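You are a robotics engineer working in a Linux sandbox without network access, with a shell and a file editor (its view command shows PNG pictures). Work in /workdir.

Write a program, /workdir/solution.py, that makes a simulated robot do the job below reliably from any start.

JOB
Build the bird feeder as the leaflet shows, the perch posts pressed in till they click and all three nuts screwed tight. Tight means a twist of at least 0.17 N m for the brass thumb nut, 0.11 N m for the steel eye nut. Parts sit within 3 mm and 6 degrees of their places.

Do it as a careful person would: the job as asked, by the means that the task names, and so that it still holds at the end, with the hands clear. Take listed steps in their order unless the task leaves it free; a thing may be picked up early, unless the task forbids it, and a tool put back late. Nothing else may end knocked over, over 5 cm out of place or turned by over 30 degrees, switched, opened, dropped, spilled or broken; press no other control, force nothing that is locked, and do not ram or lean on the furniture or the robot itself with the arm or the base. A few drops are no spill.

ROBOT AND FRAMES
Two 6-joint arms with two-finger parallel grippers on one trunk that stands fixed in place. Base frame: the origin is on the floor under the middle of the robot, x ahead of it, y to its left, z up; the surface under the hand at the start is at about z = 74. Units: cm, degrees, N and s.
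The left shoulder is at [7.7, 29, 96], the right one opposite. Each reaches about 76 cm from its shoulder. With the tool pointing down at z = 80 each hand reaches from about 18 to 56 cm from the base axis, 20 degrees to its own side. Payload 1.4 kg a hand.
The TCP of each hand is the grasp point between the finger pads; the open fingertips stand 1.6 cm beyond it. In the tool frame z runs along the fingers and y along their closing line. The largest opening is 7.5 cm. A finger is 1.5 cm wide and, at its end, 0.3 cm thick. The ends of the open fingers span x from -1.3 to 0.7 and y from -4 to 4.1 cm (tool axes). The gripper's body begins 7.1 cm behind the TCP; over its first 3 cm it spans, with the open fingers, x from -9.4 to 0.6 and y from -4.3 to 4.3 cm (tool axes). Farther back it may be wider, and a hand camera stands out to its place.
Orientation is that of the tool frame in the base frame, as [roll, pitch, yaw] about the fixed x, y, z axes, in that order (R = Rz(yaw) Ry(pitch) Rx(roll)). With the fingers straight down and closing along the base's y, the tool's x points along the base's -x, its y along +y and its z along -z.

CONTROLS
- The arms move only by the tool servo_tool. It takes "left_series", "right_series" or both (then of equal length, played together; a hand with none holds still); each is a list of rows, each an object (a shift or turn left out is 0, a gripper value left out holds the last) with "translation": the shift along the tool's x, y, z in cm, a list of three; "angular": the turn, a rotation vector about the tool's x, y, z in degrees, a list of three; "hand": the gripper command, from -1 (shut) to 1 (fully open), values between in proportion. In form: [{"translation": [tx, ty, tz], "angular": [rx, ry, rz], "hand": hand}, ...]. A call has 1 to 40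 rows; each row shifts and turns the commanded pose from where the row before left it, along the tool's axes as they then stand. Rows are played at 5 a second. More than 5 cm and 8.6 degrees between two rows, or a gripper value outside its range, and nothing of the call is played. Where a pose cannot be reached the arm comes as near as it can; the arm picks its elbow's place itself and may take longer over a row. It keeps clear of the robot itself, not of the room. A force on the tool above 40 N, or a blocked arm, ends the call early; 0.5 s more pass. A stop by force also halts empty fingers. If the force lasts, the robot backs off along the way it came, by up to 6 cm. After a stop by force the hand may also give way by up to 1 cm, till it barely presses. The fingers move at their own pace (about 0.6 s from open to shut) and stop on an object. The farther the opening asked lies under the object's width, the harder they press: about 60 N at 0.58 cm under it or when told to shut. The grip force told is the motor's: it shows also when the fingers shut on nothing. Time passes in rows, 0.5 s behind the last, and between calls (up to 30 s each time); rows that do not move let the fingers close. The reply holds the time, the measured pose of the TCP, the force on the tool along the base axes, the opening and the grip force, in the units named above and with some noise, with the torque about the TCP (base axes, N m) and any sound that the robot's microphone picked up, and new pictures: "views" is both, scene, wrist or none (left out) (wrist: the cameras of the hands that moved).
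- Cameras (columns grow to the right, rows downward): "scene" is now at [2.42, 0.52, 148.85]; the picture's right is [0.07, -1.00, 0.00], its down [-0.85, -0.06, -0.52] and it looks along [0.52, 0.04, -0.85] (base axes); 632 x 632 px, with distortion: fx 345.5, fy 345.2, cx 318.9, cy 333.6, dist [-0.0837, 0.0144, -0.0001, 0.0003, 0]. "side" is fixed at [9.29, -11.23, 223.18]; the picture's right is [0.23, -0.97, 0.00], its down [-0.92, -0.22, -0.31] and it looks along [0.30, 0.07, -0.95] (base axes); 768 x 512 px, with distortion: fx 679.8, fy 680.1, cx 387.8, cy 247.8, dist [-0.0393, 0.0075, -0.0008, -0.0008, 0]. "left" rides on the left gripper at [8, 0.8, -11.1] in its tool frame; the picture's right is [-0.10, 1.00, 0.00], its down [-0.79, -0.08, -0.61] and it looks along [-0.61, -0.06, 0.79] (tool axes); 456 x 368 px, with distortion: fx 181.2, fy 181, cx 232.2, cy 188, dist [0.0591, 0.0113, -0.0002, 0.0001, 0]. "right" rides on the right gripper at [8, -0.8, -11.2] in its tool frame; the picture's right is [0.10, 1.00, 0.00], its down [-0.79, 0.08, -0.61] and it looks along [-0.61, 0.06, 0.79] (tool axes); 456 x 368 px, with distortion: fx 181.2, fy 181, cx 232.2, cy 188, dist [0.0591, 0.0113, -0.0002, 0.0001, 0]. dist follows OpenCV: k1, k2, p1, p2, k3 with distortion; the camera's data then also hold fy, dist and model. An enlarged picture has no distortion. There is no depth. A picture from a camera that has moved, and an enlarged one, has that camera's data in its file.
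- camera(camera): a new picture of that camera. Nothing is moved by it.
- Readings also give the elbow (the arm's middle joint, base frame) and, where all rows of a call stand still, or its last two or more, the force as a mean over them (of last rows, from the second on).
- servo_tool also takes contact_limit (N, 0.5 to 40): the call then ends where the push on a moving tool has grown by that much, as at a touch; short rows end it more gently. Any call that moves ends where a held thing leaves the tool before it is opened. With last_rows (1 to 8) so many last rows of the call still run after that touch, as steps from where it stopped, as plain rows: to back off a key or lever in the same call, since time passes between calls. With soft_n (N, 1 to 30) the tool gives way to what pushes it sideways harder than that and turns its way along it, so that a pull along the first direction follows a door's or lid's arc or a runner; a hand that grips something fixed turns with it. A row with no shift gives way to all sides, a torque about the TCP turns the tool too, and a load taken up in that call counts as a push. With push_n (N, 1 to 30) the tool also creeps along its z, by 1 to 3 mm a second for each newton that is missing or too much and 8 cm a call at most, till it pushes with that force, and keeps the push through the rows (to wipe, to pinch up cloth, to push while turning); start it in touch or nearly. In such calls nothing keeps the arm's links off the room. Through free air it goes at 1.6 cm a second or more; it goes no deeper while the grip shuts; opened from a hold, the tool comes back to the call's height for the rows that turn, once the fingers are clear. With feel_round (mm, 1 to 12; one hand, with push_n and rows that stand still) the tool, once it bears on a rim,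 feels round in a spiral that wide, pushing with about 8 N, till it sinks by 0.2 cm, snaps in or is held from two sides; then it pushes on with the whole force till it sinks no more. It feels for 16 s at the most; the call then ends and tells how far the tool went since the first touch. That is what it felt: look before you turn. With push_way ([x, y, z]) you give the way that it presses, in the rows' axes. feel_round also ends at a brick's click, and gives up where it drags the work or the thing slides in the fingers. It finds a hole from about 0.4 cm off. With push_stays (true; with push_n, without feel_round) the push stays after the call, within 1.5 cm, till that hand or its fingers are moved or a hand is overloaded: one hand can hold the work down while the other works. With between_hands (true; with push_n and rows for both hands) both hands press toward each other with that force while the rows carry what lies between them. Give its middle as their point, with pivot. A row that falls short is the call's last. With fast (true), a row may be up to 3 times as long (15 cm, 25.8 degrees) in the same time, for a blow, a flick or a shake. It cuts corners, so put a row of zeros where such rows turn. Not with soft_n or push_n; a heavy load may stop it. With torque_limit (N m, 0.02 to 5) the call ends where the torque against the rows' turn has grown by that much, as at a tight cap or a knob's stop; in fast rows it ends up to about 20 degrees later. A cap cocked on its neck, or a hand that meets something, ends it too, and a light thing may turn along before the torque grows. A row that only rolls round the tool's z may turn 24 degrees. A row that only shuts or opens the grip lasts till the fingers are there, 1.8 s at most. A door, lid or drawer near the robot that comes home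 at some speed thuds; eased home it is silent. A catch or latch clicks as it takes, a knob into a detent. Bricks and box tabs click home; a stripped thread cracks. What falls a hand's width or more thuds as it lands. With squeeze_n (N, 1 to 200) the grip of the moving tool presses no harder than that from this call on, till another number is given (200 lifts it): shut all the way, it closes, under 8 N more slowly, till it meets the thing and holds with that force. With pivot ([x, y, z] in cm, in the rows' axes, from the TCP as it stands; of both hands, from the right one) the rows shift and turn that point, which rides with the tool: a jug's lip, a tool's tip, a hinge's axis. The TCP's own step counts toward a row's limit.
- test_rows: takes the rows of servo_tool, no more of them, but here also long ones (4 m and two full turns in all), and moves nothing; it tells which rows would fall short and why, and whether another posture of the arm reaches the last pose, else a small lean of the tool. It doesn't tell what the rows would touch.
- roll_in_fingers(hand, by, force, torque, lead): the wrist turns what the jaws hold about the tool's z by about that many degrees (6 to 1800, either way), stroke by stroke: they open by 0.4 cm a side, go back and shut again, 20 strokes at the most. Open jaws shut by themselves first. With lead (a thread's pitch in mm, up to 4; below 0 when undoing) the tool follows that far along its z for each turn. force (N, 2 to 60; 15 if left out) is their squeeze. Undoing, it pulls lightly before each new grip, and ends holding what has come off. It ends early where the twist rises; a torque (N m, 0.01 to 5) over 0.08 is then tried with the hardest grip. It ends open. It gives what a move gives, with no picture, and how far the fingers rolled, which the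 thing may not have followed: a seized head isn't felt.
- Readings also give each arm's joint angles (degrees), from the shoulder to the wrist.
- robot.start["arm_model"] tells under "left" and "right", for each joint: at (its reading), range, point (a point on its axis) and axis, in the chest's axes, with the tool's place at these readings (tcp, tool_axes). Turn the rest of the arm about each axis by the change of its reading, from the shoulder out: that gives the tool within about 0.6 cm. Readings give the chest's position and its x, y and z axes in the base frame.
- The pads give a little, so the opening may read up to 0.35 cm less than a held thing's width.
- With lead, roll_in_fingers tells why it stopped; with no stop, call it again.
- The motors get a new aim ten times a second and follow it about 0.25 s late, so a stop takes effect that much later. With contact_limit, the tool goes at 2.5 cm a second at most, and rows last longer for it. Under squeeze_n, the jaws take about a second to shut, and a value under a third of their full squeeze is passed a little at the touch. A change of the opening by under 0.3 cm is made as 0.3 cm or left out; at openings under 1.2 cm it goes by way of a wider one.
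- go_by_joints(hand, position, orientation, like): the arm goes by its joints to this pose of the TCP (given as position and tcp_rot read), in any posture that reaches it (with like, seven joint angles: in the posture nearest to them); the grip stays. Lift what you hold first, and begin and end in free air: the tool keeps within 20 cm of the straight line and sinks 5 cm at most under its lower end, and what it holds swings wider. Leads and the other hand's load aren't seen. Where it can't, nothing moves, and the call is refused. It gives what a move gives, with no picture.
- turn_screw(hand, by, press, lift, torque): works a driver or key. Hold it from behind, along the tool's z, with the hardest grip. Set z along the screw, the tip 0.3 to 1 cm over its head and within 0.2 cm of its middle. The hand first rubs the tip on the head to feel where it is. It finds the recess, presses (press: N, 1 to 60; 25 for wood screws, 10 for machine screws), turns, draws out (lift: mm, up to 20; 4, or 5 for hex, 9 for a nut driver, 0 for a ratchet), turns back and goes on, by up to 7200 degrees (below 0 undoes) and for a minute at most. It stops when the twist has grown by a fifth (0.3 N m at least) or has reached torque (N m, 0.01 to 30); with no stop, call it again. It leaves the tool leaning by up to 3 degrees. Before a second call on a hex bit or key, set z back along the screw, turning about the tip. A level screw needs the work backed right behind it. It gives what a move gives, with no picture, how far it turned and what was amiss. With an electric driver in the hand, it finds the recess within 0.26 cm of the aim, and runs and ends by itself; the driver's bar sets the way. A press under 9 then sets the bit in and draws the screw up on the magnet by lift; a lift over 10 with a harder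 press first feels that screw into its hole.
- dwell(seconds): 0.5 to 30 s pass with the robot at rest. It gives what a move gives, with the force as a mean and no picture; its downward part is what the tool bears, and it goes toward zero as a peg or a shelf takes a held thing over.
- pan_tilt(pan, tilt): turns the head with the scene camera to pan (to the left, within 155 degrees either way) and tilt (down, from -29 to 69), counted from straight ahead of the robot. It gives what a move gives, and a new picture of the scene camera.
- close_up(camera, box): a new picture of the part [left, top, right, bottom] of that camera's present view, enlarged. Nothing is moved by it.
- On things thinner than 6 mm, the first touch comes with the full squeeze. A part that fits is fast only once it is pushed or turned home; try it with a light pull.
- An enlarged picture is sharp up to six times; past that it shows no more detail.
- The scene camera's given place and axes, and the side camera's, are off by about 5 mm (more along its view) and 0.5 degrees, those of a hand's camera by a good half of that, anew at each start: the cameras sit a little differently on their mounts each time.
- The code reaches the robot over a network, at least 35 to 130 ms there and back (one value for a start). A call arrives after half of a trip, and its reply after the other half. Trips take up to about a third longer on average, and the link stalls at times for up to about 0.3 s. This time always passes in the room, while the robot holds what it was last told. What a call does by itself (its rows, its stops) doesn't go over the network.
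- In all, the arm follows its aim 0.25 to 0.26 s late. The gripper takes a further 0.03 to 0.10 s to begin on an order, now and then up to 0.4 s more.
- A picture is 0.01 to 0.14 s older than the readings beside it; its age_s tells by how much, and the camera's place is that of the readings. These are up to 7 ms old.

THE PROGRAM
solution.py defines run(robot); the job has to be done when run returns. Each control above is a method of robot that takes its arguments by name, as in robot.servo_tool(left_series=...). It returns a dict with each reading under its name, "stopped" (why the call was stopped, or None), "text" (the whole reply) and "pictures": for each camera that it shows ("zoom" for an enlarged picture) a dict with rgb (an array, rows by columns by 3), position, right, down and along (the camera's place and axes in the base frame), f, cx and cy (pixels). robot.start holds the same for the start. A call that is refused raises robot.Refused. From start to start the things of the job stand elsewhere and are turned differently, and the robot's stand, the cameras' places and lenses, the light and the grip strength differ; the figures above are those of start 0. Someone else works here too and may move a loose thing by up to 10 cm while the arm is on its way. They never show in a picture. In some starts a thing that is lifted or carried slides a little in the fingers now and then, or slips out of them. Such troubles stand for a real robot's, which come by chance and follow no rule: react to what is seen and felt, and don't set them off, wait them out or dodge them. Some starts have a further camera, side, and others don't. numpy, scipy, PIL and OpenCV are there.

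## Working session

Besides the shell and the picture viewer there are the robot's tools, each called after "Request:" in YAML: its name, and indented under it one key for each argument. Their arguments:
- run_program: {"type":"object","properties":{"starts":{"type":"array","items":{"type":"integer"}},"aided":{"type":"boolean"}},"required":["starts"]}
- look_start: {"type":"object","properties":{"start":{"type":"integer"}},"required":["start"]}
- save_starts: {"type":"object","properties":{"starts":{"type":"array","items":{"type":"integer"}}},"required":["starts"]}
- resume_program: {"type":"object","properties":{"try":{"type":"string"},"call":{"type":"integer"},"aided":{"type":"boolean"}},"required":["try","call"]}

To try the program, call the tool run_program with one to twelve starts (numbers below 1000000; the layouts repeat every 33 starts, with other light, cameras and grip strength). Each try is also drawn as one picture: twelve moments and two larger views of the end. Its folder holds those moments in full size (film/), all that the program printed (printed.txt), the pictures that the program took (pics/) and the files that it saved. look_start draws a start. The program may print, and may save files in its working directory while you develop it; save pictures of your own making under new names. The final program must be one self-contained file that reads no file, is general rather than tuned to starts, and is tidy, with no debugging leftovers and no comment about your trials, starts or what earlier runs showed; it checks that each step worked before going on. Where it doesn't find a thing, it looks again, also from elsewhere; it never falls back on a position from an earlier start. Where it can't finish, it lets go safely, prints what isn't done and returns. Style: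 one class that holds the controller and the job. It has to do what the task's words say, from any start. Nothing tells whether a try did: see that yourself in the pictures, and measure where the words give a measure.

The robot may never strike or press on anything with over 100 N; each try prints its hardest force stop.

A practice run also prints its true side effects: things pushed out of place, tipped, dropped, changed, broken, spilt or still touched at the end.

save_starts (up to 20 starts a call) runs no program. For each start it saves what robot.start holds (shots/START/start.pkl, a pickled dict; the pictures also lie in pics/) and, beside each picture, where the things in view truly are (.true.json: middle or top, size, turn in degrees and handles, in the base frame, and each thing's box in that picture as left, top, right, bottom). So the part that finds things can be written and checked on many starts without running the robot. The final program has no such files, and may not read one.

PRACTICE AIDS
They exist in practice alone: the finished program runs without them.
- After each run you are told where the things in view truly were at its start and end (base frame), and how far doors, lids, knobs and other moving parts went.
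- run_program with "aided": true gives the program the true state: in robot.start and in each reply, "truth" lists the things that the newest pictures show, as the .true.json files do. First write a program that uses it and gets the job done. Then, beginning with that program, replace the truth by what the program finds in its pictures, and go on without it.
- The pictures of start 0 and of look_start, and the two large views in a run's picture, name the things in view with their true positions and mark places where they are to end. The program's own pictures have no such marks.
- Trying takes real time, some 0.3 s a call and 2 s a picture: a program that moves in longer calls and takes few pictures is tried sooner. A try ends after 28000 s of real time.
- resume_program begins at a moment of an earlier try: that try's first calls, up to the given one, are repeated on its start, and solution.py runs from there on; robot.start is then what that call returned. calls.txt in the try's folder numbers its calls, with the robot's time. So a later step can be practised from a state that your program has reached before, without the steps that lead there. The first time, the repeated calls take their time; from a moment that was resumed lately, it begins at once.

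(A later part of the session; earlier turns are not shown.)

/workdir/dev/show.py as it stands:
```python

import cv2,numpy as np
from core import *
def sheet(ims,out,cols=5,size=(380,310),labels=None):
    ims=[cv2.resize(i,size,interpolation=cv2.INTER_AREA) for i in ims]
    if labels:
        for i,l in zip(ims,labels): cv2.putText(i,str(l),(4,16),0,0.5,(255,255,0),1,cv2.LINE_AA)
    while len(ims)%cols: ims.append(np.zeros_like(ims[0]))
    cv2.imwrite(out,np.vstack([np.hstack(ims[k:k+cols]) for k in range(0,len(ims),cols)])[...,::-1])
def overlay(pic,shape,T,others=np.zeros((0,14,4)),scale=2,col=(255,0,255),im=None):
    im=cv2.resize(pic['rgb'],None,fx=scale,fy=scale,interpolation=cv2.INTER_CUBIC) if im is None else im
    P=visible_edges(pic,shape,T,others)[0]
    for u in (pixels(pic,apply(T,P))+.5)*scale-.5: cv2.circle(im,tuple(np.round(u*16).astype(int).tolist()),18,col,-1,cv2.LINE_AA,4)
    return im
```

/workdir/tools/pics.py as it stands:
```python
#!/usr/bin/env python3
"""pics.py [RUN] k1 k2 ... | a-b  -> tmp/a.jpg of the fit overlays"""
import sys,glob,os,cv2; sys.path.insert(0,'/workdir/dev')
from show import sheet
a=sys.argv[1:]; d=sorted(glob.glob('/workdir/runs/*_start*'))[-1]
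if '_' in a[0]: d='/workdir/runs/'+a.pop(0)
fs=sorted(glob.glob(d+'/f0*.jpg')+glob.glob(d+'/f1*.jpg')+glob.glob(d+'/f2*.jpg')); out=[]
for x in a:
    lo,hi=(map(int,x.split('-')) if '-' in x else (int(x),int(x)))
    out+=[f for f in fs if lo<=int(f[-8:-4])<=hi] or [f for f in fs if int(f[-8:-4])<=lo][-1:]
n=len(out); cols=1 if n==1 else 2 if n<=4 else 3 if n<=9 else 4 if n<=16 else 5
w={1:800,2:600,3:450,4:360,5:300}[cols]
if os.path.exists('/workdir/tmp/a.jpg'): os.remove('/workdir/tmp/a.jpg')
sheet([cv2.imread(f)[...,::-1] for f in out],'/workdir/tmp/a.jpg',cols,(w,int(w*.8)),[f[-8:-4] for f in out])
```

```bash
cd /workdir && cat > tools/seg.sh <<'E'
#!/bin/bash
# seg.sh RUN FROMCALL TOCALL [f] : compact log; f = with fits
awk -v a=$2 -v b=$3 -v f=$4 '{ if ($1 ~ /^#[0-9]+$/) n=substr($1,2)+0; else if ($1=="SNAP") n=$2+0; if (n<a || n>b) next;
 if ($1 ~ /^\[/) { if (f!="") { nm=$3; k=4; if ($4 !~ /^s[0-9]/) {nm=nm $4; k=5}; printf "%s%s:%s/%s/%s/%s ", $1, substr($2,1,1), nm, substr($k,2), substr($(k+3),6), substr($NF,4) } }
 else if ($1=="off") printf " %s", substr($0,7); else printf "\n%s ", $0 }' runs/$1/out.txt | sed 's/  */ /g' | cut -c1-${W:-200}
echo
E
chmod +x tools/seg.sh; tools/seg.sh 026_start10 529 800
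```

```text
SNAP 529 ('fasten', ('post 2',)) t=538 wall 854 cpu 52 {'servo_tool': 539, 'pan_tilt': 3, 'close_up': 260} 
#529 538s MOVE rail 2 left fit cost 1.5 w1.8 tilt 0 slant 0 to [33.9 1.46 77.86] grasp at [-0.1 0. 1.85] 
#537 553s before closing [ 0.11 -0.07 0.01 0. -0. -0. ] [-0.5, -0.7, 0.8] 
#538 555s closed 1.71 1.8 
#540 556s in hand [-0.02 0. 0.01 0.07 0.91 0.22] 
#551 566s aimed 0 off [-0. -0.05 1.51 -0. 0.01 1.59]
#552 568s pushed [-1.4, 0.2, 9.3] off [0.11 0.09 1.33 0.11 0.15 1.32]
#559 571s aimed 1 off [0.06 0.02 1.63 0.06 0.08 1.57]
#560 573s pushed [-2.1, 0.5, 11.8] off [0.31 0.23 1.42 0.31 0.21 1.32]
#569 578s aimed 2 off [0.06 0.06 1.59 0.06 0.08 1.56]
#570 579s pushed [0.3, -1.7, 16.0] off [0.19 0.19 1.41 0.19 0.17 1.34]
#575 581s aimed 3 off [ 0.06 -0.02 1.59 0.06 -0.03 1.61]
#576 582s pushed [0.8, -1.4, 14.2] off [0.2 0.18 1.42 0.2 0.16 1.37]
#585 587s aimed 4 off [ 0.04 -0.01 1.53 0.04 0.11 1.53]
#586 589s pushed [0.1, -2.1, 14.9] off [0.22 0.16 1.44 0.22 0.26 1.37]
#592 591s aimed 5 off [ 0. -0.07 1.54 0. -0.01 1.63]
#593 593s pushed [0.6, -1.7, 15.5] off [0.18 0.17 1.41 0.18 0.2 1.39]
#599 595s aimed 6 off [-0.07 -0.01 1.54 -0.07 -0.06 1.58]
#600 597s pushed [-1.8, -0.1, 14.6] off [0.09 0.18 1.44 0.09 0.14 1.4 ]
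#608 601s aimed 7 off [-0.1 0.08 1.59 -0.09 -0.16 1.59]
#609 602s pushed [-0.8, 0.4, 13.0] off [ 0.03 0.27 1.48 0.03 -0.04 1.35]
#617 606s aimed 8 off [ 0.1 0.01 1.56 0.1 -0.03 1.6 ]
#618 608s pushed [-0.5, -1.0, 17.0] off [0.19 0.23 1.45 0.19 0.18 1.43]
#626 612s aimed 9 off [ 0.03 0.07 1.57 0.03 -0.01 1.6 ]
#627 613s pushed [-1.4, -0.2, 18.6] off [0.19 0.25 1.45 0.19 0.13 1.41]
#636 618s aimed 10 off [ 0.03 0.09 1.65 0.03 -0.13 1.58]
#637 620s pushed [-2.6, -1.0, 18.5] off [0.2 0.39 1.54 0.21 0.13 1.39]
#646 624s aimed 11 off [0.05 0.09 1.54 0.05 0.4 1.58]
#647 626s pushed [-1.3, -0.8, 20.4] off [0.29 0.22 1.63 0.29 0.31 1.33]
#656 631s aimed 12 off [-0.08 0.02 1.79 -0.08 0.32 1.55]
#657 632s pushed [-0.2, -1.0, 22.6] off [0.29 0.18 1.62 0.29 0.41 1.36]
#666 637s aimed 13 off [ 0.26 -0.09 1.62 0.27 -0.1 1.61]
#667 639s pushed [-2.9, -1.3, 27.6] off [0.28 0.26 1.53 0.28 0.16 1.45]
#672 640s SETBACK rail 2 does not go in [('install', 2485), ('carry_out', 2019), ('fit_in', 2140), ('lead_in', 2110)] 
SNAP 672 setback t=640 wall 1058 cpu 62 {'servo_tool': 659, 'pan_tilt': 3, 'close_up': 334} 
#684 649s confirm thumb 2 [0.75] needs 0.46 colour 0.15 part 0.85 
missing ['thumb 2'] 
#697 666s aimed 0 off [-0.06 -0.09 1.5 -0.06 -0.04 1.58]
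#698 667s pushed [0.4, -2.4, 13.6] off [-0.06 0.08 1.43 -0.06 0.16 1.48]
#707 672s aimed 1 off [-0.12 -0.07 1.62 -0.12 -0.02 1.66]
#708 674s pushed [0.6, -4.1, 15.9] off [-0.07 0.08 1.47 -0.07 0.08 1.57]
#717 678s aimed 2 off [-0.09 -0.09 1.6 -0.09 -0.05 1.68]
#718 680s pushed [0.2, -3.8, 19.0] off [-0.08 0.06 1.55 -0.08 0.1 1.6 ]
#727 684s aimed 3 off [-0.19 -0.13 1.62 -0.19 -0.1 1.67]
#728 686s pushed [-1.4, -5.1, 24.6] off [-0.11 0.07 1.64 -0.11 0.08 1.61]
#737 691s aimed 4 off [0.05 0.1 1.65 0.05 0.1 1.63]
#738 692s pushed [1.9, -3.0, 2.5] off [0.05 0.33 0.81 0.05 0.23 0.73]
#743 694s lowered [-0.3, -1.8, 13.0] off [0. 0.1 0.66 0. 0.01 0.57] off [-0.13 0.11 0.49 -0.13 -0.04 0.3 ]
#746 695s lowered [1.4, -4.8, 18.0] off [-0.23 -0.06 0.45 -0.22 -0.2 0.24] off [ 0.43 0.04 0.1 0.43 -0.04 0.41]
#753 698s left at [True] True 
SNAP 753 ('install', ('rail',)) t=698 wall 1248 cpu 71 {'servo_tool': 767, 'pan_tilt': 3, 'close_up': 408} 
#753 698s MOVE rail 1 left fit cost 1.9 w1.8 tilt 15 slant 0 to [49.66 1. 77.74] grasp at [-0.08 0. 1.87] 
#762 709s before closing [-0.14 -0. -0.07 0.01 -0. -0. ] [-1.2, 0.3, 1.0] 
#763 711s closed 1.71 1.8 
#765 712s in hand [ 0.13 -0.01 0.1 -0.01 -0.57 -0.03] 
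#778 724s aimed 0 off [-0.07 -0.04 1.61 -0.07 -0.05 1.69]
#779 726s pushed [-2.5, 1.8, 3.7] off [0.27 0.16 1.22 0.27 0.1 1.19]
#788 730s aimed 1 off [0.02 0.03 1.58 0.02 0.08 1.51]
#789 732s pushed [-1.5, 0.8, -0.1] off [ 0.08 -0.01 0.78 0.08 0.07 0.73]
#794 734s lowered [-3.1, 2.1, 0.5] off [-0.02 -0.27 0.12 -0.02 -0.2 0.08] off [ 0. -0.04 -0. 0. -0.02 0.04]
#800 736s left at [True] True 
SNAP 800 ('install', ('rail',)) t=736 wall 1320 cpu 75 {'servo_tool': 809, 'pan_tilt': 3, 'close_up': 435} 
#800 736s MOVE cup 2 right fit cost 1.4 w4.8 tilt 15 slant 0 to [ 40.55 -10.12 75.05] grasp at [-0.01 -0.03 2.86] 
```

```bash
cd /workdir && W=420 tools/seg.sh 026_start10 540 570 f;  W=420 tools/seg.sh 026_start10 727 753 f
```

```text
#540 556s in hand [-0.02 0. 0.01 0.07 0.91 0.22] [347]s:floor/0.84/0.01/0 [348]s:floor/0.92/0.01/0 [349]l:floor/0.83/0.17/2 [350]l:pan1/0.89/0.08/3 [351]l:wedge/0.81/0.07/5 [352]l:rod2/0.92/0.04/1 [353]l:post1/0.00/0.00/0 [354]l:post3/0.47/0.04/1 [355]l:rail2/0.76/0.06/2 [356]s:floor/0.90/0.03/1 [357]s:post1/0.00/0.00/0 [358]s:post3/0.00/0.00/0 [359]s:rail2/0.00/0.35/0 [360]l:floor/0.82/0.04/1 [361]l:post1/0.00/0.00/
#551 566s aimed 0 off [-0. -0.05 1.51 -0. 0.01 1.59]
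#552 568s pushed [-1.4, 0.2, 9.3] [368]s:floor/0.91/0.02/0 [369]s:floor/0.91/0.01/0 [370]s:post1/0.95/0.03/1 [371]s:post3/0.00/0.00/0 [372]s:rail2/0.00/0.29/0 [373]l:floor/0.82/0.11/3 [374]l:post1/0.00/0.00/0 [375]l:post3/0.00/0.00/0 [376]l:rail2/0.89/0.08/2 [377]l:floor/0.00/0.00/0 [378]l:post1/0.00/0.00/0 [379]l:post3/0.00/0.00/0 [380]l:rail2/0.74/0.01/0 off [0.11 0.09 1.33 0.11 0.15 1.32]
#559 571s aimed 1 off [0.06 0.02 1.63 0.06 0.08 1.57]
#560 573s pushed [-2.1, 0.5, 11.8] [381]s:floor/0.92/0.01/0 [382]s:floor/0.91/0.01/0 [383]s:post1/0.00/0.00/0 [384]s:post3/0.00/0.00/0 [385]s:rail2/0.00/0.36/0 [386]l:floor/0.84/0.08/1 [387]l:post1/0.00/0.00/0 [388]l:post3/0.00/0.00/0 [389]l:rail2/0.90/0.06/1 [390]l:floor/0.00/0.00/0 [391]l:post1/0.00/0.00/0 [392]l:post3/0.00/0.00/0 [393]l:rail2/0.75/0.01/0 off [0.31 0.23 1.42 0.31 0.21 1.32]
#569 578s aimed 2 off [0.06 0.06 1.59 0.06 0.08 1.56]
#570 579s pushed [0.3, -1.7, 16.0] [394]s:floor/0.91/0.01/0 [395]s:floor/0.91/0.01/0 [396]s:post1/0.00/0.00/0 [397]s:post3/0.00/0.00/0 [398]s:rail2/0.00/0.36/0 [399]l:floor/0.84/0.06/1 [400]l:post1/0.00/0.00/0 [401]l:post3/0.00/0.00/0 [402]l:rail2/0.90/0.05/1 [403]l:floor/0.00/0.00/0 [404]l:post1/0.00/0.00/0 [405]l:post3/0.00/0.00/0 [406]l:rail2/0.75/0.01/0 off [0.19 0.19 1.41 0.19 0.17 1.34]


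#727 684s aimed 3 off [-0.19 -0.13 1.62 -0.19 -0.1 1.67]
#728 686s pushed [-1.4, -5.1, 24.6] [631]s:floor/0.92/0.01/0 [632]s:floor/0.92/0.02/0 [633]s:post1/0.00/0.00/0 [634]s:post3/0.00/0.00/0 [635]s:rail2/0.00/0.00/0 [636]l:floor/0.79/0.47/44 [637]l:post1/0.00/0.00/0 [638]l:post3/0.00/0.00/0 [639]l:rail2/0.90/0.03/10 [640]l:floor/0.00/0.00/0 [641]l:post1/0.00/0.00/0 [642]l:post3/0.00/0.00/0 [643]l:rail2/0.75/0.02/2 off [-0.11 0.07 1.64 -0.11 0.08 1.61]
#737 691s aimed 4 off [0.05 0.1 1.65 0.05 0.1 1.63]
#738 692s pushed [1.9, -3.0, 2.5] [644]s:floor/0.90/0.52/16 [645]s:floor/0.90/0.02/1 [646]s:post1/0.00/0.00/0 [647]s:post3/0.00/0.00/0 [648]s:rail2/0.00/0.00/0 [649]l:floor/0.71/0.38/39 [650]l:post1/0.00/0.00/0 [651]l:post3/0.00/0.00/0 [652]l:rail2/0.91/0.04/12 [653]l:floor/0.00/0.00/0 [654]l:post1/0.00/0.00/0 [655]l:post3/0.00/0.00/0 [656]l:rail2/0.88/0.03/2 off [0.05 0.33 0.81 0.05 0.23 0.73]
#743 694s lowered [-0.3, -1.8, 13.0] off [0. 0.1 0.66 0. 0.01 0.57][657]s:floor/0.90/0.01/0 [658]l:floor/0.78/0.36/21 [659]l:rail2/0.92/0.04/9 off [-0.13 0.11 0.49 -0.13 -0.04 0.3 ]
#746 695s lowered [1.4, -4.8, 18.0] off [-0.23 -0.06 0.45 -0.22 -0.2 0.24][660]s:floor/0.90/0.14/1 [661]s:floor/0.89/0.00/0 [662]s:post1/0.00/0.00/0 [663]s:post3/0.00/0.00/0 [664]s:rail2/0.75/0.51/5 [665]l:floor/0.77/0.36/17 [666]l:post1/0.71/0.11/5 [667]l:post3/0.64/0.10/4 [668]l:rail2/0.94/0.67/6 [669]l:floor/0.00/0.00/0 [670]l:post1/0.00/0.00/0 [671]l:post3/0.00/0.09/0 [672]l:rail2/0.71/0.08/2 [673]l:floor/0.00/0.
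#753 698s left at [True] True 
SNAP 753 ('install', ('rail',)) t=698 wall 1248 cpu 71 {'servo_tool': 767, 'pan_tilt': 3, 'close_up': 408} 
#753 698s MOVE rail 1 left fit cost 1.9 w1.8 tilt 15 slant 0 to [49.66 1. 77.74] grasp at [-0.08 0. 1.87] [677]l:bar/0.59/0.22/2 [678]l:roof/0.86/0.07/1 [679]l:rail1/0.82/0.01/0 [680]l:rail1/0.83/0.02/0 [681]l:rail1/0.80/0.06/0 [682]l:rail1/0.78/0.07/1 
```

```bash
cd /workdir && python3 tools/pics.py 026_start10 349 354 356 360 364 369 373 377 665; cat src/20_fit.py
```

```text
# ---------------------------------------------------------------- fitting shapes to pictures
# Poses here are those of a thing in the camera's frame; pictures are free of distortion.

NOTHING = np.zeros((0, 14, 4))


def camera_pose(picture):
    u, _, v = np.linalg.svd(np.c_[picture['right'], picture['down'], picture['along']])
    return frame(u @ v, picture['position'])


def pixels(picture, P):
    ray = P[..., :2] / np.maximum(P[..., 2:], 0.5)
    if 'dist' in picture:
        r2 = np.minimum((ray ** 2).sum(-1, keepdims=True), 4)
        ray = ray * (1 + picture['dist'][0] * r2 + picture['dist'][1] * r2 ** 2)
    return ray * picture['f'] + [picture['cx'], picture['cy']]


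def hidden(P, solids):
    """Which points have a solid between them and the origin."""
    if not len(solids) or not len(P):
        return np.zeros(len(P), bool)
    S = solids.astype(np.float32)
    rate = (P.astype(np.float32) @ S[..., :3].reshape(-1, 3).T).reshape(len(P), *S.shape[:2])
    rate[np.abs(rate) < 1e-6] = 1e-6
    t = -S[..., 3] / rate
    enter, leave = np.where(rate < 0, t, -np.inf).max(2), np.where(rate > 0, t, np.inf).min(2)
    return ((enter < leave) & (enter < 1) & (leave > 0)).any(1)


def visible_edges(picture, shape, T, others):
    """Edge points in sight, their normals in the picture, which are on the outline, and their rows."""
    E = shape['edges']
    sight = unit(E[:, :3] - inv(T)[:3, 3])
    across = unit(np.cross(E[:, 3:6], sight))
    P = E[:, :3] + across * E[:, 12:]
    facing = -np.einsum('nfk,nk->nf', E[:, 6:12].reshape(-1, 2, 3), sight)
    round_body = E[:, 12] != 0
    C = apply(T, P)
    uv = pixels(picture, C)
    size = np.array(picture['rgb'].shape[1::-1])
    i = np.flatnonzero((round_body | (facing.max(1) > 0.08)) & (C[:, 2] > 2) & (uv > 3).all(1) & (uv < size - 4).all(1)
                       & (np.abs((E[:, 3:6] * sight).sum(1)) < 0.97))
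    i = i[~hidden(C[i], np.concatenate([moved_solids(T, shape['solids'], -shape['shrink']), others]))]
    outward = across[i] * np.sign(E[i, 12:] + ((E[i, 6:9] + E[i, 9:12]) * across[i]).sum(1, keepdims=True))
    along = unit(pixels(picture, apply(T, P[i] + 0.01 * E[i, 3:6])) - uv[i])
    normals = along[:, ::-1] * [-1, 1]
    normals *= np.where((normals * (pixels(picture, apply(T, P[i] + 0.01 * outward)) - uv[i])).sum(1) < 0, -1, 1)[:, None]
    return P[i], normals, (round_body | (facing.min(1) < 0))[i], i


def pixel_rates(picture, T, P):
    """How the points' pixels move with the six-vector of the pose."""
    C = apply(T, P)
    A = np.zeros((len(P), 2, 3))
    A[:, 0, 0] = A[:, 1, 1] = picture['f'] / C[:, 2]
    A[:, :, 2] = -picture['f'] * C[:, :2] / C[:, 2:] ** 2
    A = A @ T[:3, :3]
    return np.concatenate([A, np.cross(P[:, None], A)], 2)


def tones(picture):
    """Log brightness, red against blue, and green against both."""
    if 'tones' not in picture:
        g = np.log(cv2.GaussianBlur(picture['rgb'].astype(np.float32), (0, 0), 0.7) + 25)
        picture['tones'] = np.dstack([g.mean(2), 1.5 * (g[..., 0] - g[..., 2]), 2 * g[..., 1] - g[..., 0] - g[..., 2]])
    return picture['tones']


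def edge_maps(picture, level):
    """Edge strength (0 to 1) for eight directions, in a picture made `level` times smaller."""
    if level not in picture:
        small = cv2.resize(tones(picture), None, fx=1 / level, fy=1 / level, interpolation=cv2.INTER_AREA)
        gx, gy = cv2.Sobel(small, cv2.CV_32F, 1, 0) / 4, cv2.Sobel(small, cv2.CV_32F, 0, 1) / 4
        a, b = (gx * gx - gy * gy).sum(2), 2 * (gx * gy).sum(2)
        power = [np.maximum(a * float(np.cos(t)) + b * float(np.sin(t)), 0) for t in np.arange(8) * np.pi / 4]
        picture[level] = np.array([cv2.GaussianBlur(e / (e + 0.02), (0, 0), 0.8) for e in power])
    return picture[level]


def rough_poses(picture, shape, T, cov, others, rng):
    """The few best poses within the covariance, by an annealed random search."""
    P, normals = visible_edges(picture, shape, T, others)[:2]
    if len(P) < 8:
        return [T]
    some = rng.permutation(len(P))[:160]
    P, normals = P[some], normals[some]
    J = pixel_rates(picture, T, P)
    H = np.einsum('nai,naj->ij', J, J) / len(P)
    doubt = np.sqrt(np.trace(H @ cov))
    if doubt < 2:
        return [T]
    uv = pixels(picture, apply(T, P))
    way = np.round(np.arctan2(normals[:, 1], normals[:, 0]) * 8 / np.pi).astype(int) % 8
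    prior, best, scatter = np.linalg.inv(cov), np.zeros((1, 6)), 1.5 * cov
    for level in [n for n in (8, 4, 2) if n < max(doubt / 3, 2.1)]:
        maps = edge_maps(picture, level)
        for narrow in (1.0, 0.6):
            tried = np.repeat(best, 900 // len(best), 0)
            tried = np.vstack([best, tried + rng.multivariate_normal(np.zeros(6), scatter, len(tried), check_valid='ignore')])
            at = ((uv.ravel() + tried @ J.reshape(-1, 6).T).reshape(len(tried), -1, 2) + 0.5) / level
            at = np.clip(at, 0, np.array(maps.shape[:0:-1]) - 1).astype(np.int32)
            score = maps[way, at[..., 1], at[..., 0]].mean(1) - 0.004 * ((tried @ prior) * tried).sum(1)
            best = tried[np.argsort(-score)[:30]]
            scatter = np.linalg.inv(prior + H / (level * narrow) ** 2)
    distinct = []
    for d in best:
        if all((d - e) @ H @ (d - e) > 16 for e in distinct):
            distinct.append(d)
    return [T @ step(d) for d in distinct[:3]] + [T]


def sample(image, uv):
    uv = uv.astype(np.float32)
    return cv2.remap(image, uv[..., 0], uv[..., 1], cv2.INTER_LINEAR, borderMode=cv2.BORDER_REPLICATE)


def edge_peaks(picture, uv, normals, reach):
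    """Offsets and strengths (0 to 1) of the edges that cross each normal."""
    across = normals[:, None] * np.arange(-reach - 2, reach + 3)[:, None]
    along = normals[:, ::-1] * [-1, 1]
    strip = sum(sample(tones(picture), (uv + along * k)[:, None] + across) for k in (-1.5, 0, 1.5)) / 3
    g = np.linalg.norm(strip[:, 2:] - strip[:, :-2], axis=2)
    a, b, c = g[:, :-2], g[:, 1:-1], g[:, 2:]
    peak = (b >= a) & (b > c)
    offsets = np.arange(-reach, reach + 1) + np.where(peak, 0.5 * (a - c) / np.minimum(a - 2 * b + c, -1e-6), 0)
    return offsets, np.where(peak, b * b / (b * b + 0.012), 0)


def refine_pose(picture, shape, T, expected, cov, others, widths=(4, 2, 1)):
    """Draws the edges onto the picture's.  Gives the pose, how well it fits, and what the picture
    alone says about it (information matrix and vector)."""
    prior = np.linalg.inv(cov)
    for width in widths:
        P, normals, outline, _ = visible_edges(picture, shape, T, others)
        if len(P) < 8:
            return dict(pose=T, score=0.0, count=len(P))
        C = apply(T, P)
        J = np.einsum('na,nai->ni', normals, pixel_rates(picture, T, P))
        fuzz = max(1.0, 0.02 * picture['f'] / np.median(C[:, 2]))
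        width = max(width, fuzz)
        offsets, strength = edge_peaks(picture, pixels(picture, C), normals, int(3 * width + 1))
        d, off = np.zeros(6), delta(expected, T)
        for _ in range(6):
            w = strength * np.exp(-0.5 * ((offsets - (J @ d)[:, None]) / width) ** 2)
            total = w.sum(1)
            aim = (w * offsets).sum(1) / (total + 1e-9)
            weight = min(1, 40 / len(P)) / (0.6 * width) ** 2 * total / (total + 0.25)
            H, b = (J.T * weight) @ J, J.T @ (weight * aim)
            d = np.linalg.solve(H + prior, b - prior @ off)
        T = T @ step(d)
    off = delta(expected, T)
    return dict(pose=T, score=w.max(1).mean(), count=len(P), info=H, pull=b - H @ d, odd=off @ prior @ off,
                inside=(pixels(picture, C) - (2 + 4 * fuzz) * normals)[outline | ~outline.any()])


def fit_pose(picture, shape, T, cov, others, rng):
    fits = [refine_pose(picture, shape, start, T, cov, others) for start in rough_poses(picture, shape, T, cov, others, rng)]
    return max(fits, key=lambda f: f['score'] - 0.002 * f.get('odd', 0))
```

View /workdir/tmp/a.jpg

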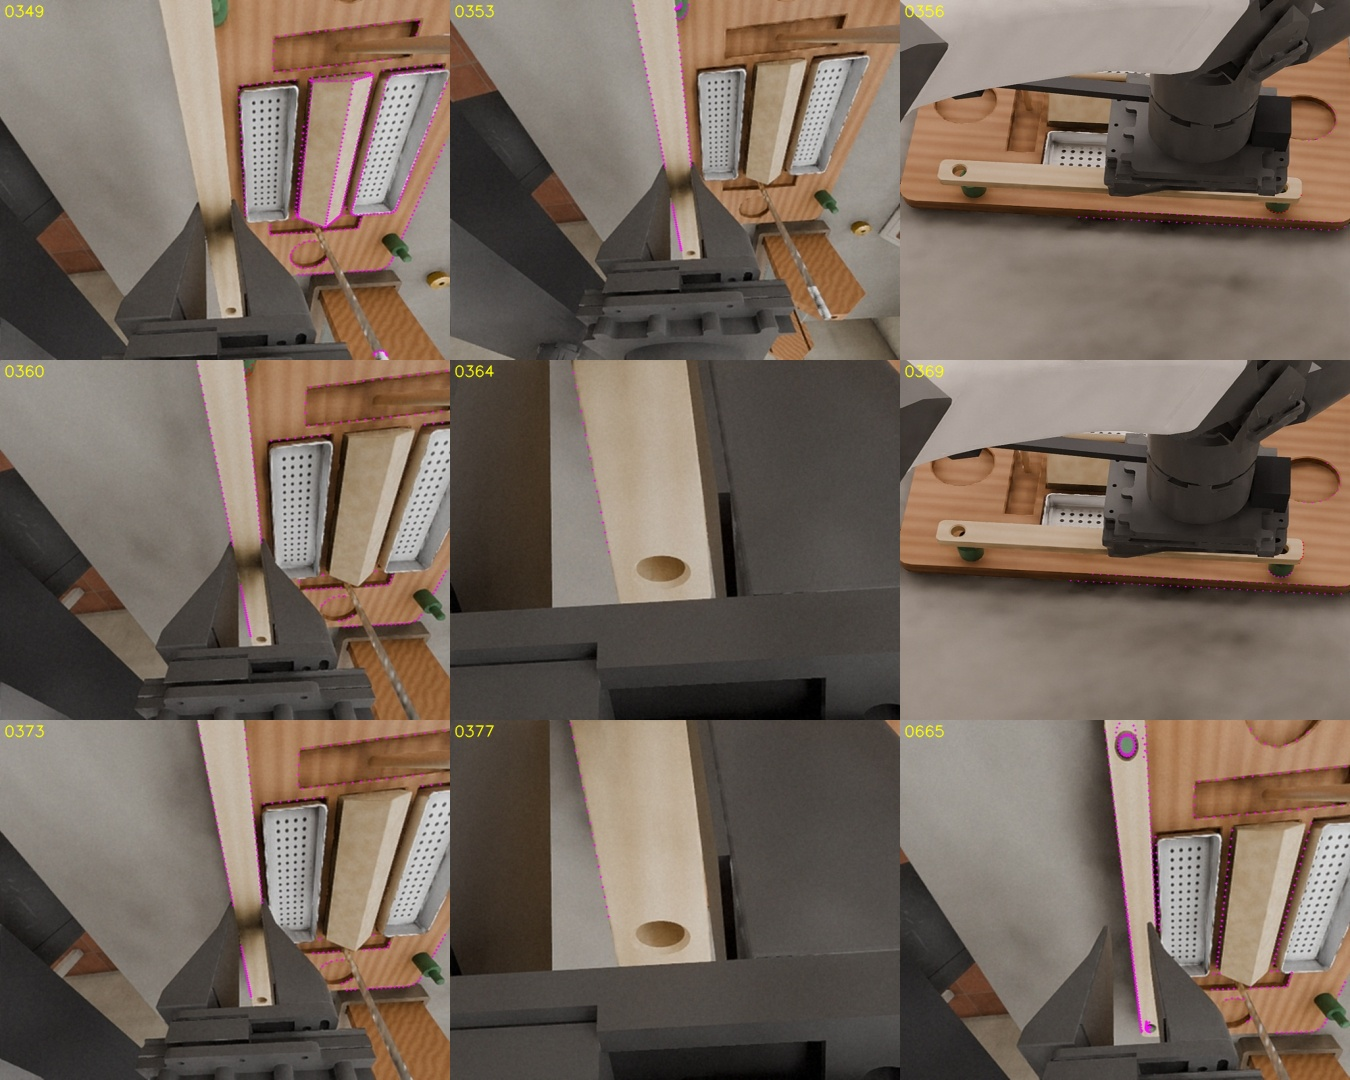

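```bash
cd /workdir && tools/seg.sh 026_start10 883 1106 | cut -c1-170
```

```text
#883 835s left at [True] True 
SNAP 883 ('install', ('cup',)) t=835 wall 1470 cpu 84 {'servo_tool': 912, 'pan_tilt': 3, 'close_up': 472} 
SNAP 883 ('fetch_from_behind', ()) t=835 wall 1470 cpu 85 {'servo_tool': 912, 'pan_tilt': 3, 'close_up': 472} 
#883 835s MOVE end 1 right fit cost 1.6 w1.8 tilt 20 slant 0 to [40.81 -5.62 75.04] grasp at [ 0. 2.76 10.15] 
#893 849s before closing [ 0.02 0.11 0.09 -0.01 -0. 0. ] [-1.5, -0.8, -0.7] 
#894 851s closed 1.74 1.79 
#896 852s in hand [ 0.02 0.01 -0.02 0.35 -0.15 -0.11] 
#906 859s aimed 0 off [-0.04 0.05 16.19 -0.02 0.05 16.21]
#907 861s pushed [-1.0, 0.7, -1.4] off [-0.09 -0.02 15.16 -0.07 -0.02 15.17]
#910 862s lowered [1.1, 0.9, 0.4] off [-0.04 -0.08 13.64 -0.02 -0.08 13.63]
#913 865s lowered [-1.6, -1.0, -1.5] off [-0.03 -0.02 9.78 -0.03 -0.02 9.76]
#916 867s lowered [-0.4, -0.3, 0.4] off [-0.02 -0.03 5.86 -0.02 -0.03 5.82]
#919 869s lowered [-0.5, -0.1, 0.3] off [ 0.04 -0.07 1.94 0.05 -0.07 1.9 ]
#922 870s lowered [0.5, -0.1, -0.1] off [ 0.08 -0.01 1.17 0.08 -0.01 1.12]
#923 871s aimed 0 off [-0.04 -0.05 0.99 -0. -0.05 0.96]
#924 873s pushed [1.4, 0.9, -0.5] off [0.02 0.02 0.13 0.04 0.02 0.1 ] off [ 0.1 -0.08 0.05 0.07 -0.08 -0.02]
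#930 876s left at [True] True 
SNAP 930 ('install', ('end',)) t=876 wall 1548 cpu 89 {'servo_tool': 960, 'pan_tilt': 3, 'close_up': 498} 
#930 876s MOVE end 2 right fit cost 4.4 w1.8 tilt 45 slant 0 to [41.96 9.15 75.02] grasp at [-0. -2.81 10.07] 
#939 883s before closing [ 0.01 0.01 -0.15 -0. -0. 0.01] [-0.4, 0.0, -1.0] 
#940 885s closed 1.74 1.79 
#942 886s in hand [ 0.06 0.03 0.19 -0.25 0.48 -0.76] 
#953 893s aimed 0 off [-0.06 -0.02 16.25 -0.07 -0.02 16.24]
#954 895s pushed [0.3, 1.5, -0.2] off [-0.11 0.09 15.01 -0.14 0.09 14.99]
#957 896s lowered [1.4, 4.3, 0.3] off [-0.13 0.02 13.55 -0.18 0.02 13.52]
#960 899s lowered [-0.4, 0.9, -1.0] off [-0.07 -0.15 9.79 -0.12 -0.15 9.78]
#963 901s lowered [-0.8, -0.7, -0.2] off [-0.09 0.01 5.88 -0.15 0.01 5.88]
#966 903s lowered [-0.3, 0.0, -0.8] off [-0.11 0.07 1.93 -0.19 0.07 1.93]
#969 904s lowered [-1.1, 0.9, -0.4] off [-0.12 0. 1.23 -0.2 0. 1.22]
#970 905s aimed 0 off [-0.22 0.06 0.92 -0.3 0.06 0.89]
#971 906s pushed [-2.9, -0.5, 8.0] off [-0.34 0.22 0.68 -0.53 0.22 0.47] off [-0.29 0.2 0.96 -0.47 0.21 0.73]
#975 909s aimed 1 off [-0.37 0.15 0.96 -0.4 0.16 0.75]
#977 912s pushed [-1.5, 2.6, 1.1] off [-0.24 0.19 0.17 -0.41 0.19 -0.1 ] off [-0.2 0.28 0.68 -0.34 0.28 0.37]
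#981 915s aimed 2 off [-0.21 0.29 0.67 -0.36 0.3 0.31]
#983 918s pushed [0.6, 2.4, -0.4] off [-0.32 0.37 0.3 -0.42 0.38 -0.04] off [-0.34 0.39 1.23 -0.4 0.4 0.89]
#987 920s aimed 3 off [-0.44 0.41 1. -0.36 0.42 0.61]
#989 924s pushed [-1.5, 3.1, 2.5] off [-0.32 0.23 0.27 -0.37 0.23 -0.05] off [-0.37 0.42 0.85 -0.37 0.43 0.46]
#993 926s aimed 4 off [-0.38 0.51 0.98 -0.46 0.52 0.52]
#995 930s pushed [0.1, 2.0, 0.7] off [-0.41 0.46 0.15 -0.57 0.47 -0.27] off [-0.35 0.48 0.94 -0.48 0.5 0.5 ]
#999 932s aimed 5 off [-0.46 0.49 1. -0.41 0.51 0.53]
#1001 936s pushed [1.0, 4.1, 0.3] off [-0.13 0.63 0.19 -0.18 0.64 -0.31] off [-0.25 0.78 0.83 -0.22 0.79 0.28]
#1005 939s aimed 6 off [-0.2 0.95 1.03 -0.27 0.97 0.39]
#1007 942s pushed [1.5, 4.2, -1.0] off [-0.26 0.58 0.24 -0.41 0.58 0.07] off [-0.23 0.57 1.24 -0.35 0.57 1.07]
#1011 944s aimed 7 off [-0.24 0.63 1.14 -0.36 0.64 0.94]
#1013 949s pushed [-1.4, -1.4, 0.1] off [-0.28 0.55 -0.06 -0.4 0.55 -0.23] off [-0.3 0.59 0.49 -0.41 0.6 0.27]
#1017 951s aimed 8 off [-0.4 0.69 0.64 -0.4 0.7 0.36]
#1019 954s pushed [1.2, 2.3, -0.9] off [-0.21 0.53 0.57 -0.36 0.54 0.29] off [-0.17 0.52 1.43 -0.31 0.53 1.14]
#1023 956s aimed 9 off [-0.51 0.58 1.02 -0.05 0.6 0.68]
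#1025 960s pushed [-3.3, 1.8, 7.9] off [-0.29 0.37 0.85 -0.01 0.38 0.65] off [-0.31 0.52 1.24 0.08 0.54 0.93]
#1029 962s aimed 10 off [-0.22 0.57 1.18 0.08 0.58 0.84]
#1031 967s pushed [-3.1, -0.1, 11.1] off [-0.3 0.32 0.83 -0.09 0.32 0.64] off [-0.24 0.43 1.13 0.01 0.44 0.86]
#1035 969s aimed 11 off [-0.22 0.39 1.1 0.06 0.4 0.86]
#1037 973s pushed [-3.8, 1.2, 11.2] off [-0.35 0.23 0.8 -0.05 0.23 0.65] off [-0.25 0.35 1.1 0.08 0.35 0.88]
#1041 975s aimed 12 off [-0.07 0.37 1.08 -0.1 0.38 0.82]
#1043 979s pushed [0.1, 2.9, 1.0] off [-0.13 0.37 0.07 -0.27 0.38 -0.14] off [-0.13 0.47 0.69 -0.26 0.47 0.43]
#1047 981s aimed 13 off [-0.39 0.83 0.74 -0.32 0.84 0.4 ]
#1049 985s pushed [1.4, 5.4, -1.9] off [-0.18 0.53 0.35 -0.23 0.54 0.03]
#1052 986s SETBACK end 2 does not go in [('install', 2485), ('carry_out', 2019), ('fit_in', 2140), ('lead_in', 2110)] 
SNAP 1052 setback t=986 wall 1776 cpu 97 {'servo_tool': 1129, 'pan_tilt': 3, 'close_up': 550} 
#1064 996s confirm thumb 2 [0.76] needs 0.42 colour 0.13 part 1.00 
missing ['thumb 2'] 
#1076 1010s aimed 0 off [ 0.13 -0.02 16.33 0.16 -0.02 16.33]
#1077 1012s pushed [1.7, 1.4, 0.5] off [-0.09 0.04 15.14 -0.06 0.04 15.12]
#1080 1013s lowered [0.6, 2.2, -0.7] off [-0.11 -0.02 13.62 -0.08 -0.02 13.61]
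#1083 1015s lowered [-0.8, -0.3, 0.0] off [-0.16 -0.01 9.66 -0.14 -0.01 9.64]
#1086 1017s lowered [-0.7, -1.0, -1.0] off [-0.19 -0.07 5.96 -0.15 -0.07 5.96]
#1089 1020s lowered [-1.4, -3.5, 2.2] off [-0.26 -0.07 1.93 -0.27 -0.07 1.9 ]
#1092 1021s lowered [-1.6, -1.3, 0.7] off [-0.21 -0.07 1.26 -0.2 -0.07 1.23]
#1093 1022s aimed 0 off [-0.35 -0.21 1.02 -0.37 -0.21 0.96]
#1094 1023s pushed [-2.4, -0.8, 7.3] off [-0.39 -0.25 0.59 -0.43 -0.25 0.6 ] off [-0.34 -0.2 0.91 -0.37 -0.2 0.88]
#1098 1025s aimed 1 off [-0.35 -0.21 0.83 -0.35 -0.2 0.75]
#1100 1029s pushed [0.3, 2.3, -0.8] off [-0.18 0. 0.04 -0.35 0. -0.05] off [-0.15 0.06 -0.02 -0.12 0.06 -0.03]
#1106 1032s left at [True] True 
SNAP 1106 ('install', ('end',)) t=1032 wall 1884 cpu 103 {'servo_tool': 1193, 'pan_tilt': 3, 'close_up': 588} 
#1106 1032s MOVE pane 2 right fit cost 0.4 w0.3 tilt 15 slant 0 to [37.61 1.34 78.06] grasp at [-0.15 0. 6.97] 
```

```bash
cd /workdir && tools/seg.sh 026_start10 1106 1453 | cut -c1-190
```

```text
#1106 1032s left at [True] True 
SNAP 1106 ('install', ('end',)) t=1032 wall 1884 cpu 103 {'servo_tool': 1193, 'pan_tilt': 3, 'close_up': 588} 
#1106 1032s MOVE pane 2 right fit cost 0.4 w0.3 tilt 15 slant 0 to [37.61 1.34 78.06] grasp at [-0.15 0. 6.97] 
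#1116 1042s before closing [-0.01 0.01 -0.11 0. 0. 0. ] [-1.8, 0.0, -0.1] 
#1117 1043s closed 0.22 0.3 
#1119 1045s in hand [-0. 0.04 1.64 0.84 2.48 0.4 ] 
#1133 1055s aimed 0 off [-0.15 0.01 8.6 -0.15 -0.02 8.55]
#1134 1056s pushed [-1.6, 2.5, 9.9] off [-0.09 0.33 8.29 -0.09 0.25 8.25]
#1144 1062s aimed 1 off [-0.05 0.02 8.61 -0.05 0.02 8.59]
#1145 1064s pushed [-1.2, 2.7, 11.1] off [-0.44 0.22 8.17 -0.47 0.09 7.21]
#1154 1068s aimed 2 off [-0.03 -0.1 8.67 -0.03 -0.13 8.64]
#1155 1070s pushed [-1.0, 0.9, 8.9] off [-0.37 0.24 8.05 -0.37 0.06 7.91]
#1163 1074s aimed 3 off [-0.08 -0.16 8.67 -0.08 -0.16 8.67]
#1164 1076s pushed [1.9, 1.5, 9.5] off [-0.48 0.1 7.87 -0.48 0.06 7.54]
#1173 1080s aimed 4 off [ 0.08 -0.12 8.71 0.08 -0.09 8.67]
#1174 1082s pushed [-2.3, -0.8, 7.2] off [-0.16 0.16 7.92 -0.16 0.08 7.87]
#1182 1086s aimed 5 off [ 0.04 -0.11 8.66 0.04 -0.04 8.66]
#1183 1088s pushed [0.2, 2.1, 9.6] off [-0.14 0.15 7.76 -0.14 0.17 7.76]
#1190 1091s aimed 6 off [-0.07 -0.25 8.71 -0.07 -0.26 8.68]
#1191 1093s pushed [0.0, 1.6, 9.5] off [-0.34 0.15 7.75 -0.34 0.02 7.68]
#1200 1098s aimed 7 off [-0.08 -0.11 8.68 -0.09 0.24 8.65]
#1201 1100s pushed [0.5, 0.3, 6.4] off [-0.49 0.13 7.97 -0.5 0.42 7.59]
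#1209 1103s aimed 8 off [ 0.09 -0.36 8.65 0.09 -0.09 8.6 ]
#1210 1105s pushed [0.3, 1.3, 8.9] off [-0.13 0.12 7.92 -0.13 0.24 7.81]
#1219 1110s aimed 9 off [ 0.13 -0.35 8.59 0.12 -0.03 8.58]
#1220 1112s pushed [-0.7, 1.1, 6.8] off [-0.14 0.17 7.9 -0.14 0.37 7.83]
#1228 1116s aimed 10 off [ 0.25 -0.33 8.65 0.24 -0.01 8.69]
#1229 1118s pushed [0.8, -1.4, 7.3] off [ 0.26 -0.26 7.67 0.25 0.02 7.92]
#1238 1122s aimed 11 off [-0.11 -0.21 8.6 -0.11 -0.13 8.6 ]
#1239 1124s pushed [0.4, 0.8, 8.0] off [-0.41 0.11 7.9 -0.41 0.1 7.81]
#1248 1128s aimed 12 off [-0.09 0.09 8.65 -0.1 0.36 8.56]
#1249 1130s pushed [-0.1, 0.6, 4.6] off [-4.39 0.41 10.23 -4.88 0.99 6.63]
#1259 1136s aimed 13 off [ 0.3 -0.16 8.65 0.3 -0.48 8.64]
#1260 1138s pushed [0.3, -0.1, 2.9] off [ 1.82 -0.15 7.16 1.78 -0.47 8.12]
#1266 1140s SETBACK pane 2 does not go in [('install', 2485), ('carry_out', 2019), ('fit_in', 2140), ('lead_in', 2110)] 
SNAP 1266 setback t=1140 wall 2195 cpu 118 {'servo_tool': 1377, 'pan_tilt': 3, 'close_up': 702} 
#1278 1148s confirm thumb 2 [0.76] needs 0.42 colour 0.14 part 1.00 
missing ['thumb 2'] 
#1289 1162s aimed 0 off [-0.07 -0.12 8.65 -0.07 -0.06 8.64]
#1290 1164s pushed [-0.7, -0.1, 3.4] off [-0.35 -0.28 7.72 -0.36 -0.18 7.62]
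#1298 1169s aimed 1 off [-0.04 -0.14 8.74 -0.04 -0.15 8.7 ]
#1299 1171s pushed [-0.2, 0.2, 1.5] off [ 3.52 0.08 6.08 3.18 -0.06 9.09]
#1309 1176s aimed 2 off [ 0.1 -0.07 8.59 0.1 -0.08 8.66]
#1310 1178s pushed [-0.9, -0.5, 0.0] off [-0.16 -0.03 7.36 -0.16 -0.12 7.33]
#1316 1180s lowered [-0.2, 0.2, 0.6] off [-0.14 0.06 5.96 -0.14 -0.04 5.88]
#1319 1182s lowered [0.2, 1.7, 0.5] off [-0.09 0.06 1.87 -0.1 -0. 1.76]
#1322 1184s lowered [0.3, -0.1, 1.2] off [-0.13 -0. 0.24 -0.13 -0.05 0.14] off [0.18 0.44 1.61 0.17 0.44 1.05]
#1330 1187s left at [True] False off [-0.11 0.59 1.34 -0.12 0.48 1.16]
#1332 1194s left at [True, True] False 
#1332 1194s SETBACK pane 2 does not sit in its place [('install', 2475), ('fit_in', 2144), ('check_seat', 2164)] 
SNAP 1332 setback t=1194 wall 2317 cpu 126 {'servo_tool': 1440, 'pan_tilt': 3, 'close_up': 752} 
#1342 1194s confirm thumb 2 [0.76] needs 0.42 colour 0.15 part 1.00 
missing ['thumb 2'] 
#1342 1194s MOVE pane 2 left fit cost 0.5 w0.3 tilt 15 slant 0 to [37.64 1.34 78.07] grasp at [ 0.15 -0. 6.97] 
#1354 1210s before closing [ 0.05 -0.14 -0.01 -0. 0. -0. ] [-0.6, 0.0, 0.5] 
#1355 1211s closed 0.2 0.3 
#1357 1214s in hand [-0.26 0. 0.08 -0.01 -0.22 0. ] 
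#1371 1221s aimed 0 off [ 0.05 -0.11 8.96 0.05 -0.08 8.93]
#1372 1223s pushed [-0.1, -0.7, -0.1] off [0.24 0.19 4.68 0.21 0.25 5.63]
#1378 1225s lowered [0.3, 0.4, 1.0] off [0.16 0. 3.18 0.13 0.06 4.12]
#1381 1227s lowered [0.0, 2.6, 6.3] off [ 0.24 -0.04 -0.17 0.2 0.07 0.79] off [0.25 0.31 0.65 0.25 0.34 0.68]
#1389 1231s left at [True] False off [0.23 0.29 0.61 0.23 0.27 0.68]
#1391 1238s left at [True, True] False 
#1391 1238s SETBACK pane 2 does not sit in its place [('install', 2485), ('carry_out', 2019), ('fit_in', 2144), ('check_seat', 2164)] 
SNAP 1391 setback t=1238 wall 2446 cpu 134 {'servo_tool': 1510, 'pan_tilt': 3, 'close_up': 804} 
#1401 1238s confirm thumb 2 [0.76] needs 0.42 colour 0.15 part 1.00 
missing ['thumb 2'] 
#1401 1238s MOVE pane 2 left fit cost 0.7 w0.3 tilt 15 slant 0 to [37.64 1.34 78.07] grasp at [ 0.15 -0. 6.97] 
#1412 1254s before closing [ 0.02 -0.13 -0.07 0. -0. 0. ] [-1.5, 0.7, -0.1] 
#1413 1256s closed 0.22 0.3 
#1415 1258s in hand [-0.07 -0.08 -0.01 -0.98 10.97 1.8 ] 
#1429 1266s aimed 0 off [ 0.04 -0.18 8.65 0.04 -0.13 8.59]
#1430 1268s pushed [0.2, -0.6, -0.2] off [0.11 0.11 7.47 0.11 0.15 7.29]
#1436 1270s lowered [-0.4, 0.1, 0.3] off [-0.07 -0.13 6.01 -0.08 -0.08 5.76]
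#1439 1272s lowered [-0.2, -0.8, 0.2] off [-0.04 -0.14 2.16 -0.04 -0.08 1.91]
#1442 1274s lowered [-0.2, -0.9, 2.3] off [-0.07 -0.15 0.26 -0.07 -0.11 -0.01] off [-0.02 -0.18 0.04 -0.02 -0.21 -0.18]
#1451 1276s left at [None] True off [-0.02 -0.13 -0.16 -0.02 -0.19 -0.27]
#1453 1284s left at [None, True] True 
SNAP 1453 ('install', ('pane',)) t=1284 wall 2565 cpu 142 {'servo_tool': 1570, 'pan_tilt': 3, 'close_up': 855} 
#1453 1284s MOVE pane 1 right fit cost 1.4 w0.3 tilt 20 slant 0 to [44.42 1.17 78.02] grasp at [-2.66 0. 6.95] 
```

```bash
cd /workdir && W=900 tools/seg.sh 026_start10 1106 1134 f
```

```text
#1106 1032s left at [True] True 
SNAP 1106 ('install', ('end',)) t=1032 wall 1884 cpu 103 {'servo_tool': 1193, 'pan_tilt': 3, 'close_up': 588} 
#1106 1032s MOVE pane 2 right fit cost 0.4 w0.3 tilt 15 slant 0 to [37.61 1.34 78.06] grasp at [-0.15 0. 6.97] [1006]r:rack/0.58/0.59/15 [1007]r:holder/0.71/0.59/5 [1008]r:floor/0.77/0.52/54 [1009]r:end1/0.79/0.10/1 [1010]r:pane2/0.74/0.17/2 [1011]r:pane2/0.73/0.05/1 [1012]r:pane2/0.48/0.16/6 
#1116 1042s before closing [-0.01 0.01 -0.11 0. 0. 0. ] [-1.8, 0.0, -0.1] 
#1117 1043s closed 0.22 0.3 [1013]r:pane2/0.77/1.61/17 
#1119 1045s in hand [-0. 0.04 1.64 0.84 2.48 0.4 ] [1014]s:floor/0.81/0.31/6 [1015]s:floor/0.88/0.01/0 [1016]r:floor/0.93/0.04/0 [1017]r:rail1/0.61/0.04/0 [1018]r:rail2/0.71/0.12/4 [1019]r:end1/0.69/0.09/2 [1020]r:end1/0.69/0.04/0 [1021]r:end2/0.78/0.08/1 [1022]r:pane2/0.62/0.27/5 [1023]s:floor/0.79/0.00/0 [1024]s:end1/0.64/0.03/2 [1025]s:end2/0.80/0.04/1 [1026]s:pane2/0.73/1.34/13 [1027]r:floor/0.61/0.23/8 [1028]r:end1/0.61/0.10/4 [1029]r:end2/0.73/0.14/8 [1030]r:pane2/0.59/1.59/23 [1031]r:floor/0.00/0.00/0 [1032]r:end1/0.48/0.04/1 [1033]r:end2/0.00/0.00/0 [1034]r:pane2/0.49/0.13/5 [1035]r:floor/0.00/0.00/0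 [1036]r:end1/0.00/0.00/0 [1037]r:end2/0.83/0.03/1 [1038]r:pane2/0.69/0.11/0 
#1133 1055s aimed 0 off [-0.15 0.01 8.6 -0.15 -0.02 8.55]
#1134 1056s pushed [-1.6, 2.5, 9.9] [1039]s:floor/0.88/0.01/0 [1040]s:floor/0.82/0.01/0 [1041]s:end1/0.75/0.05/6 [1042]s:end2/0.78/0.02/0 [1043]s:pane2/0.71/0.21/17 [1044]r:floor/0.85/0.21/3 [1045]r:end1/0.65/0.27/8 [1046]r:end2/0.68/0.07/1 [1047]r:pane2/0.41/0.06/2 [1048]r:floor/0.00/0.00/0 [1049]r:end1/0.53/0.07/6 [1050]r:end2/0.00/0.00/0 [1051]r:pane2/0.40/0.13/3 [1052]r:floor/0.00/0.00/0 [1053]r:end1/0.00/0.00/0 [1054]r:end2/0.65/0.02/0 [1055]r:pane2/0.68/0.13/1 off [-0.09 0.33 8.29 -0.09 0.25 8.25]
```

```bash
cd /workdir && python3 tools/pics.py 026_start10 1010 1012 1013 1022 1026 1030 1034 1043 1047
```

```text
(no output)
```

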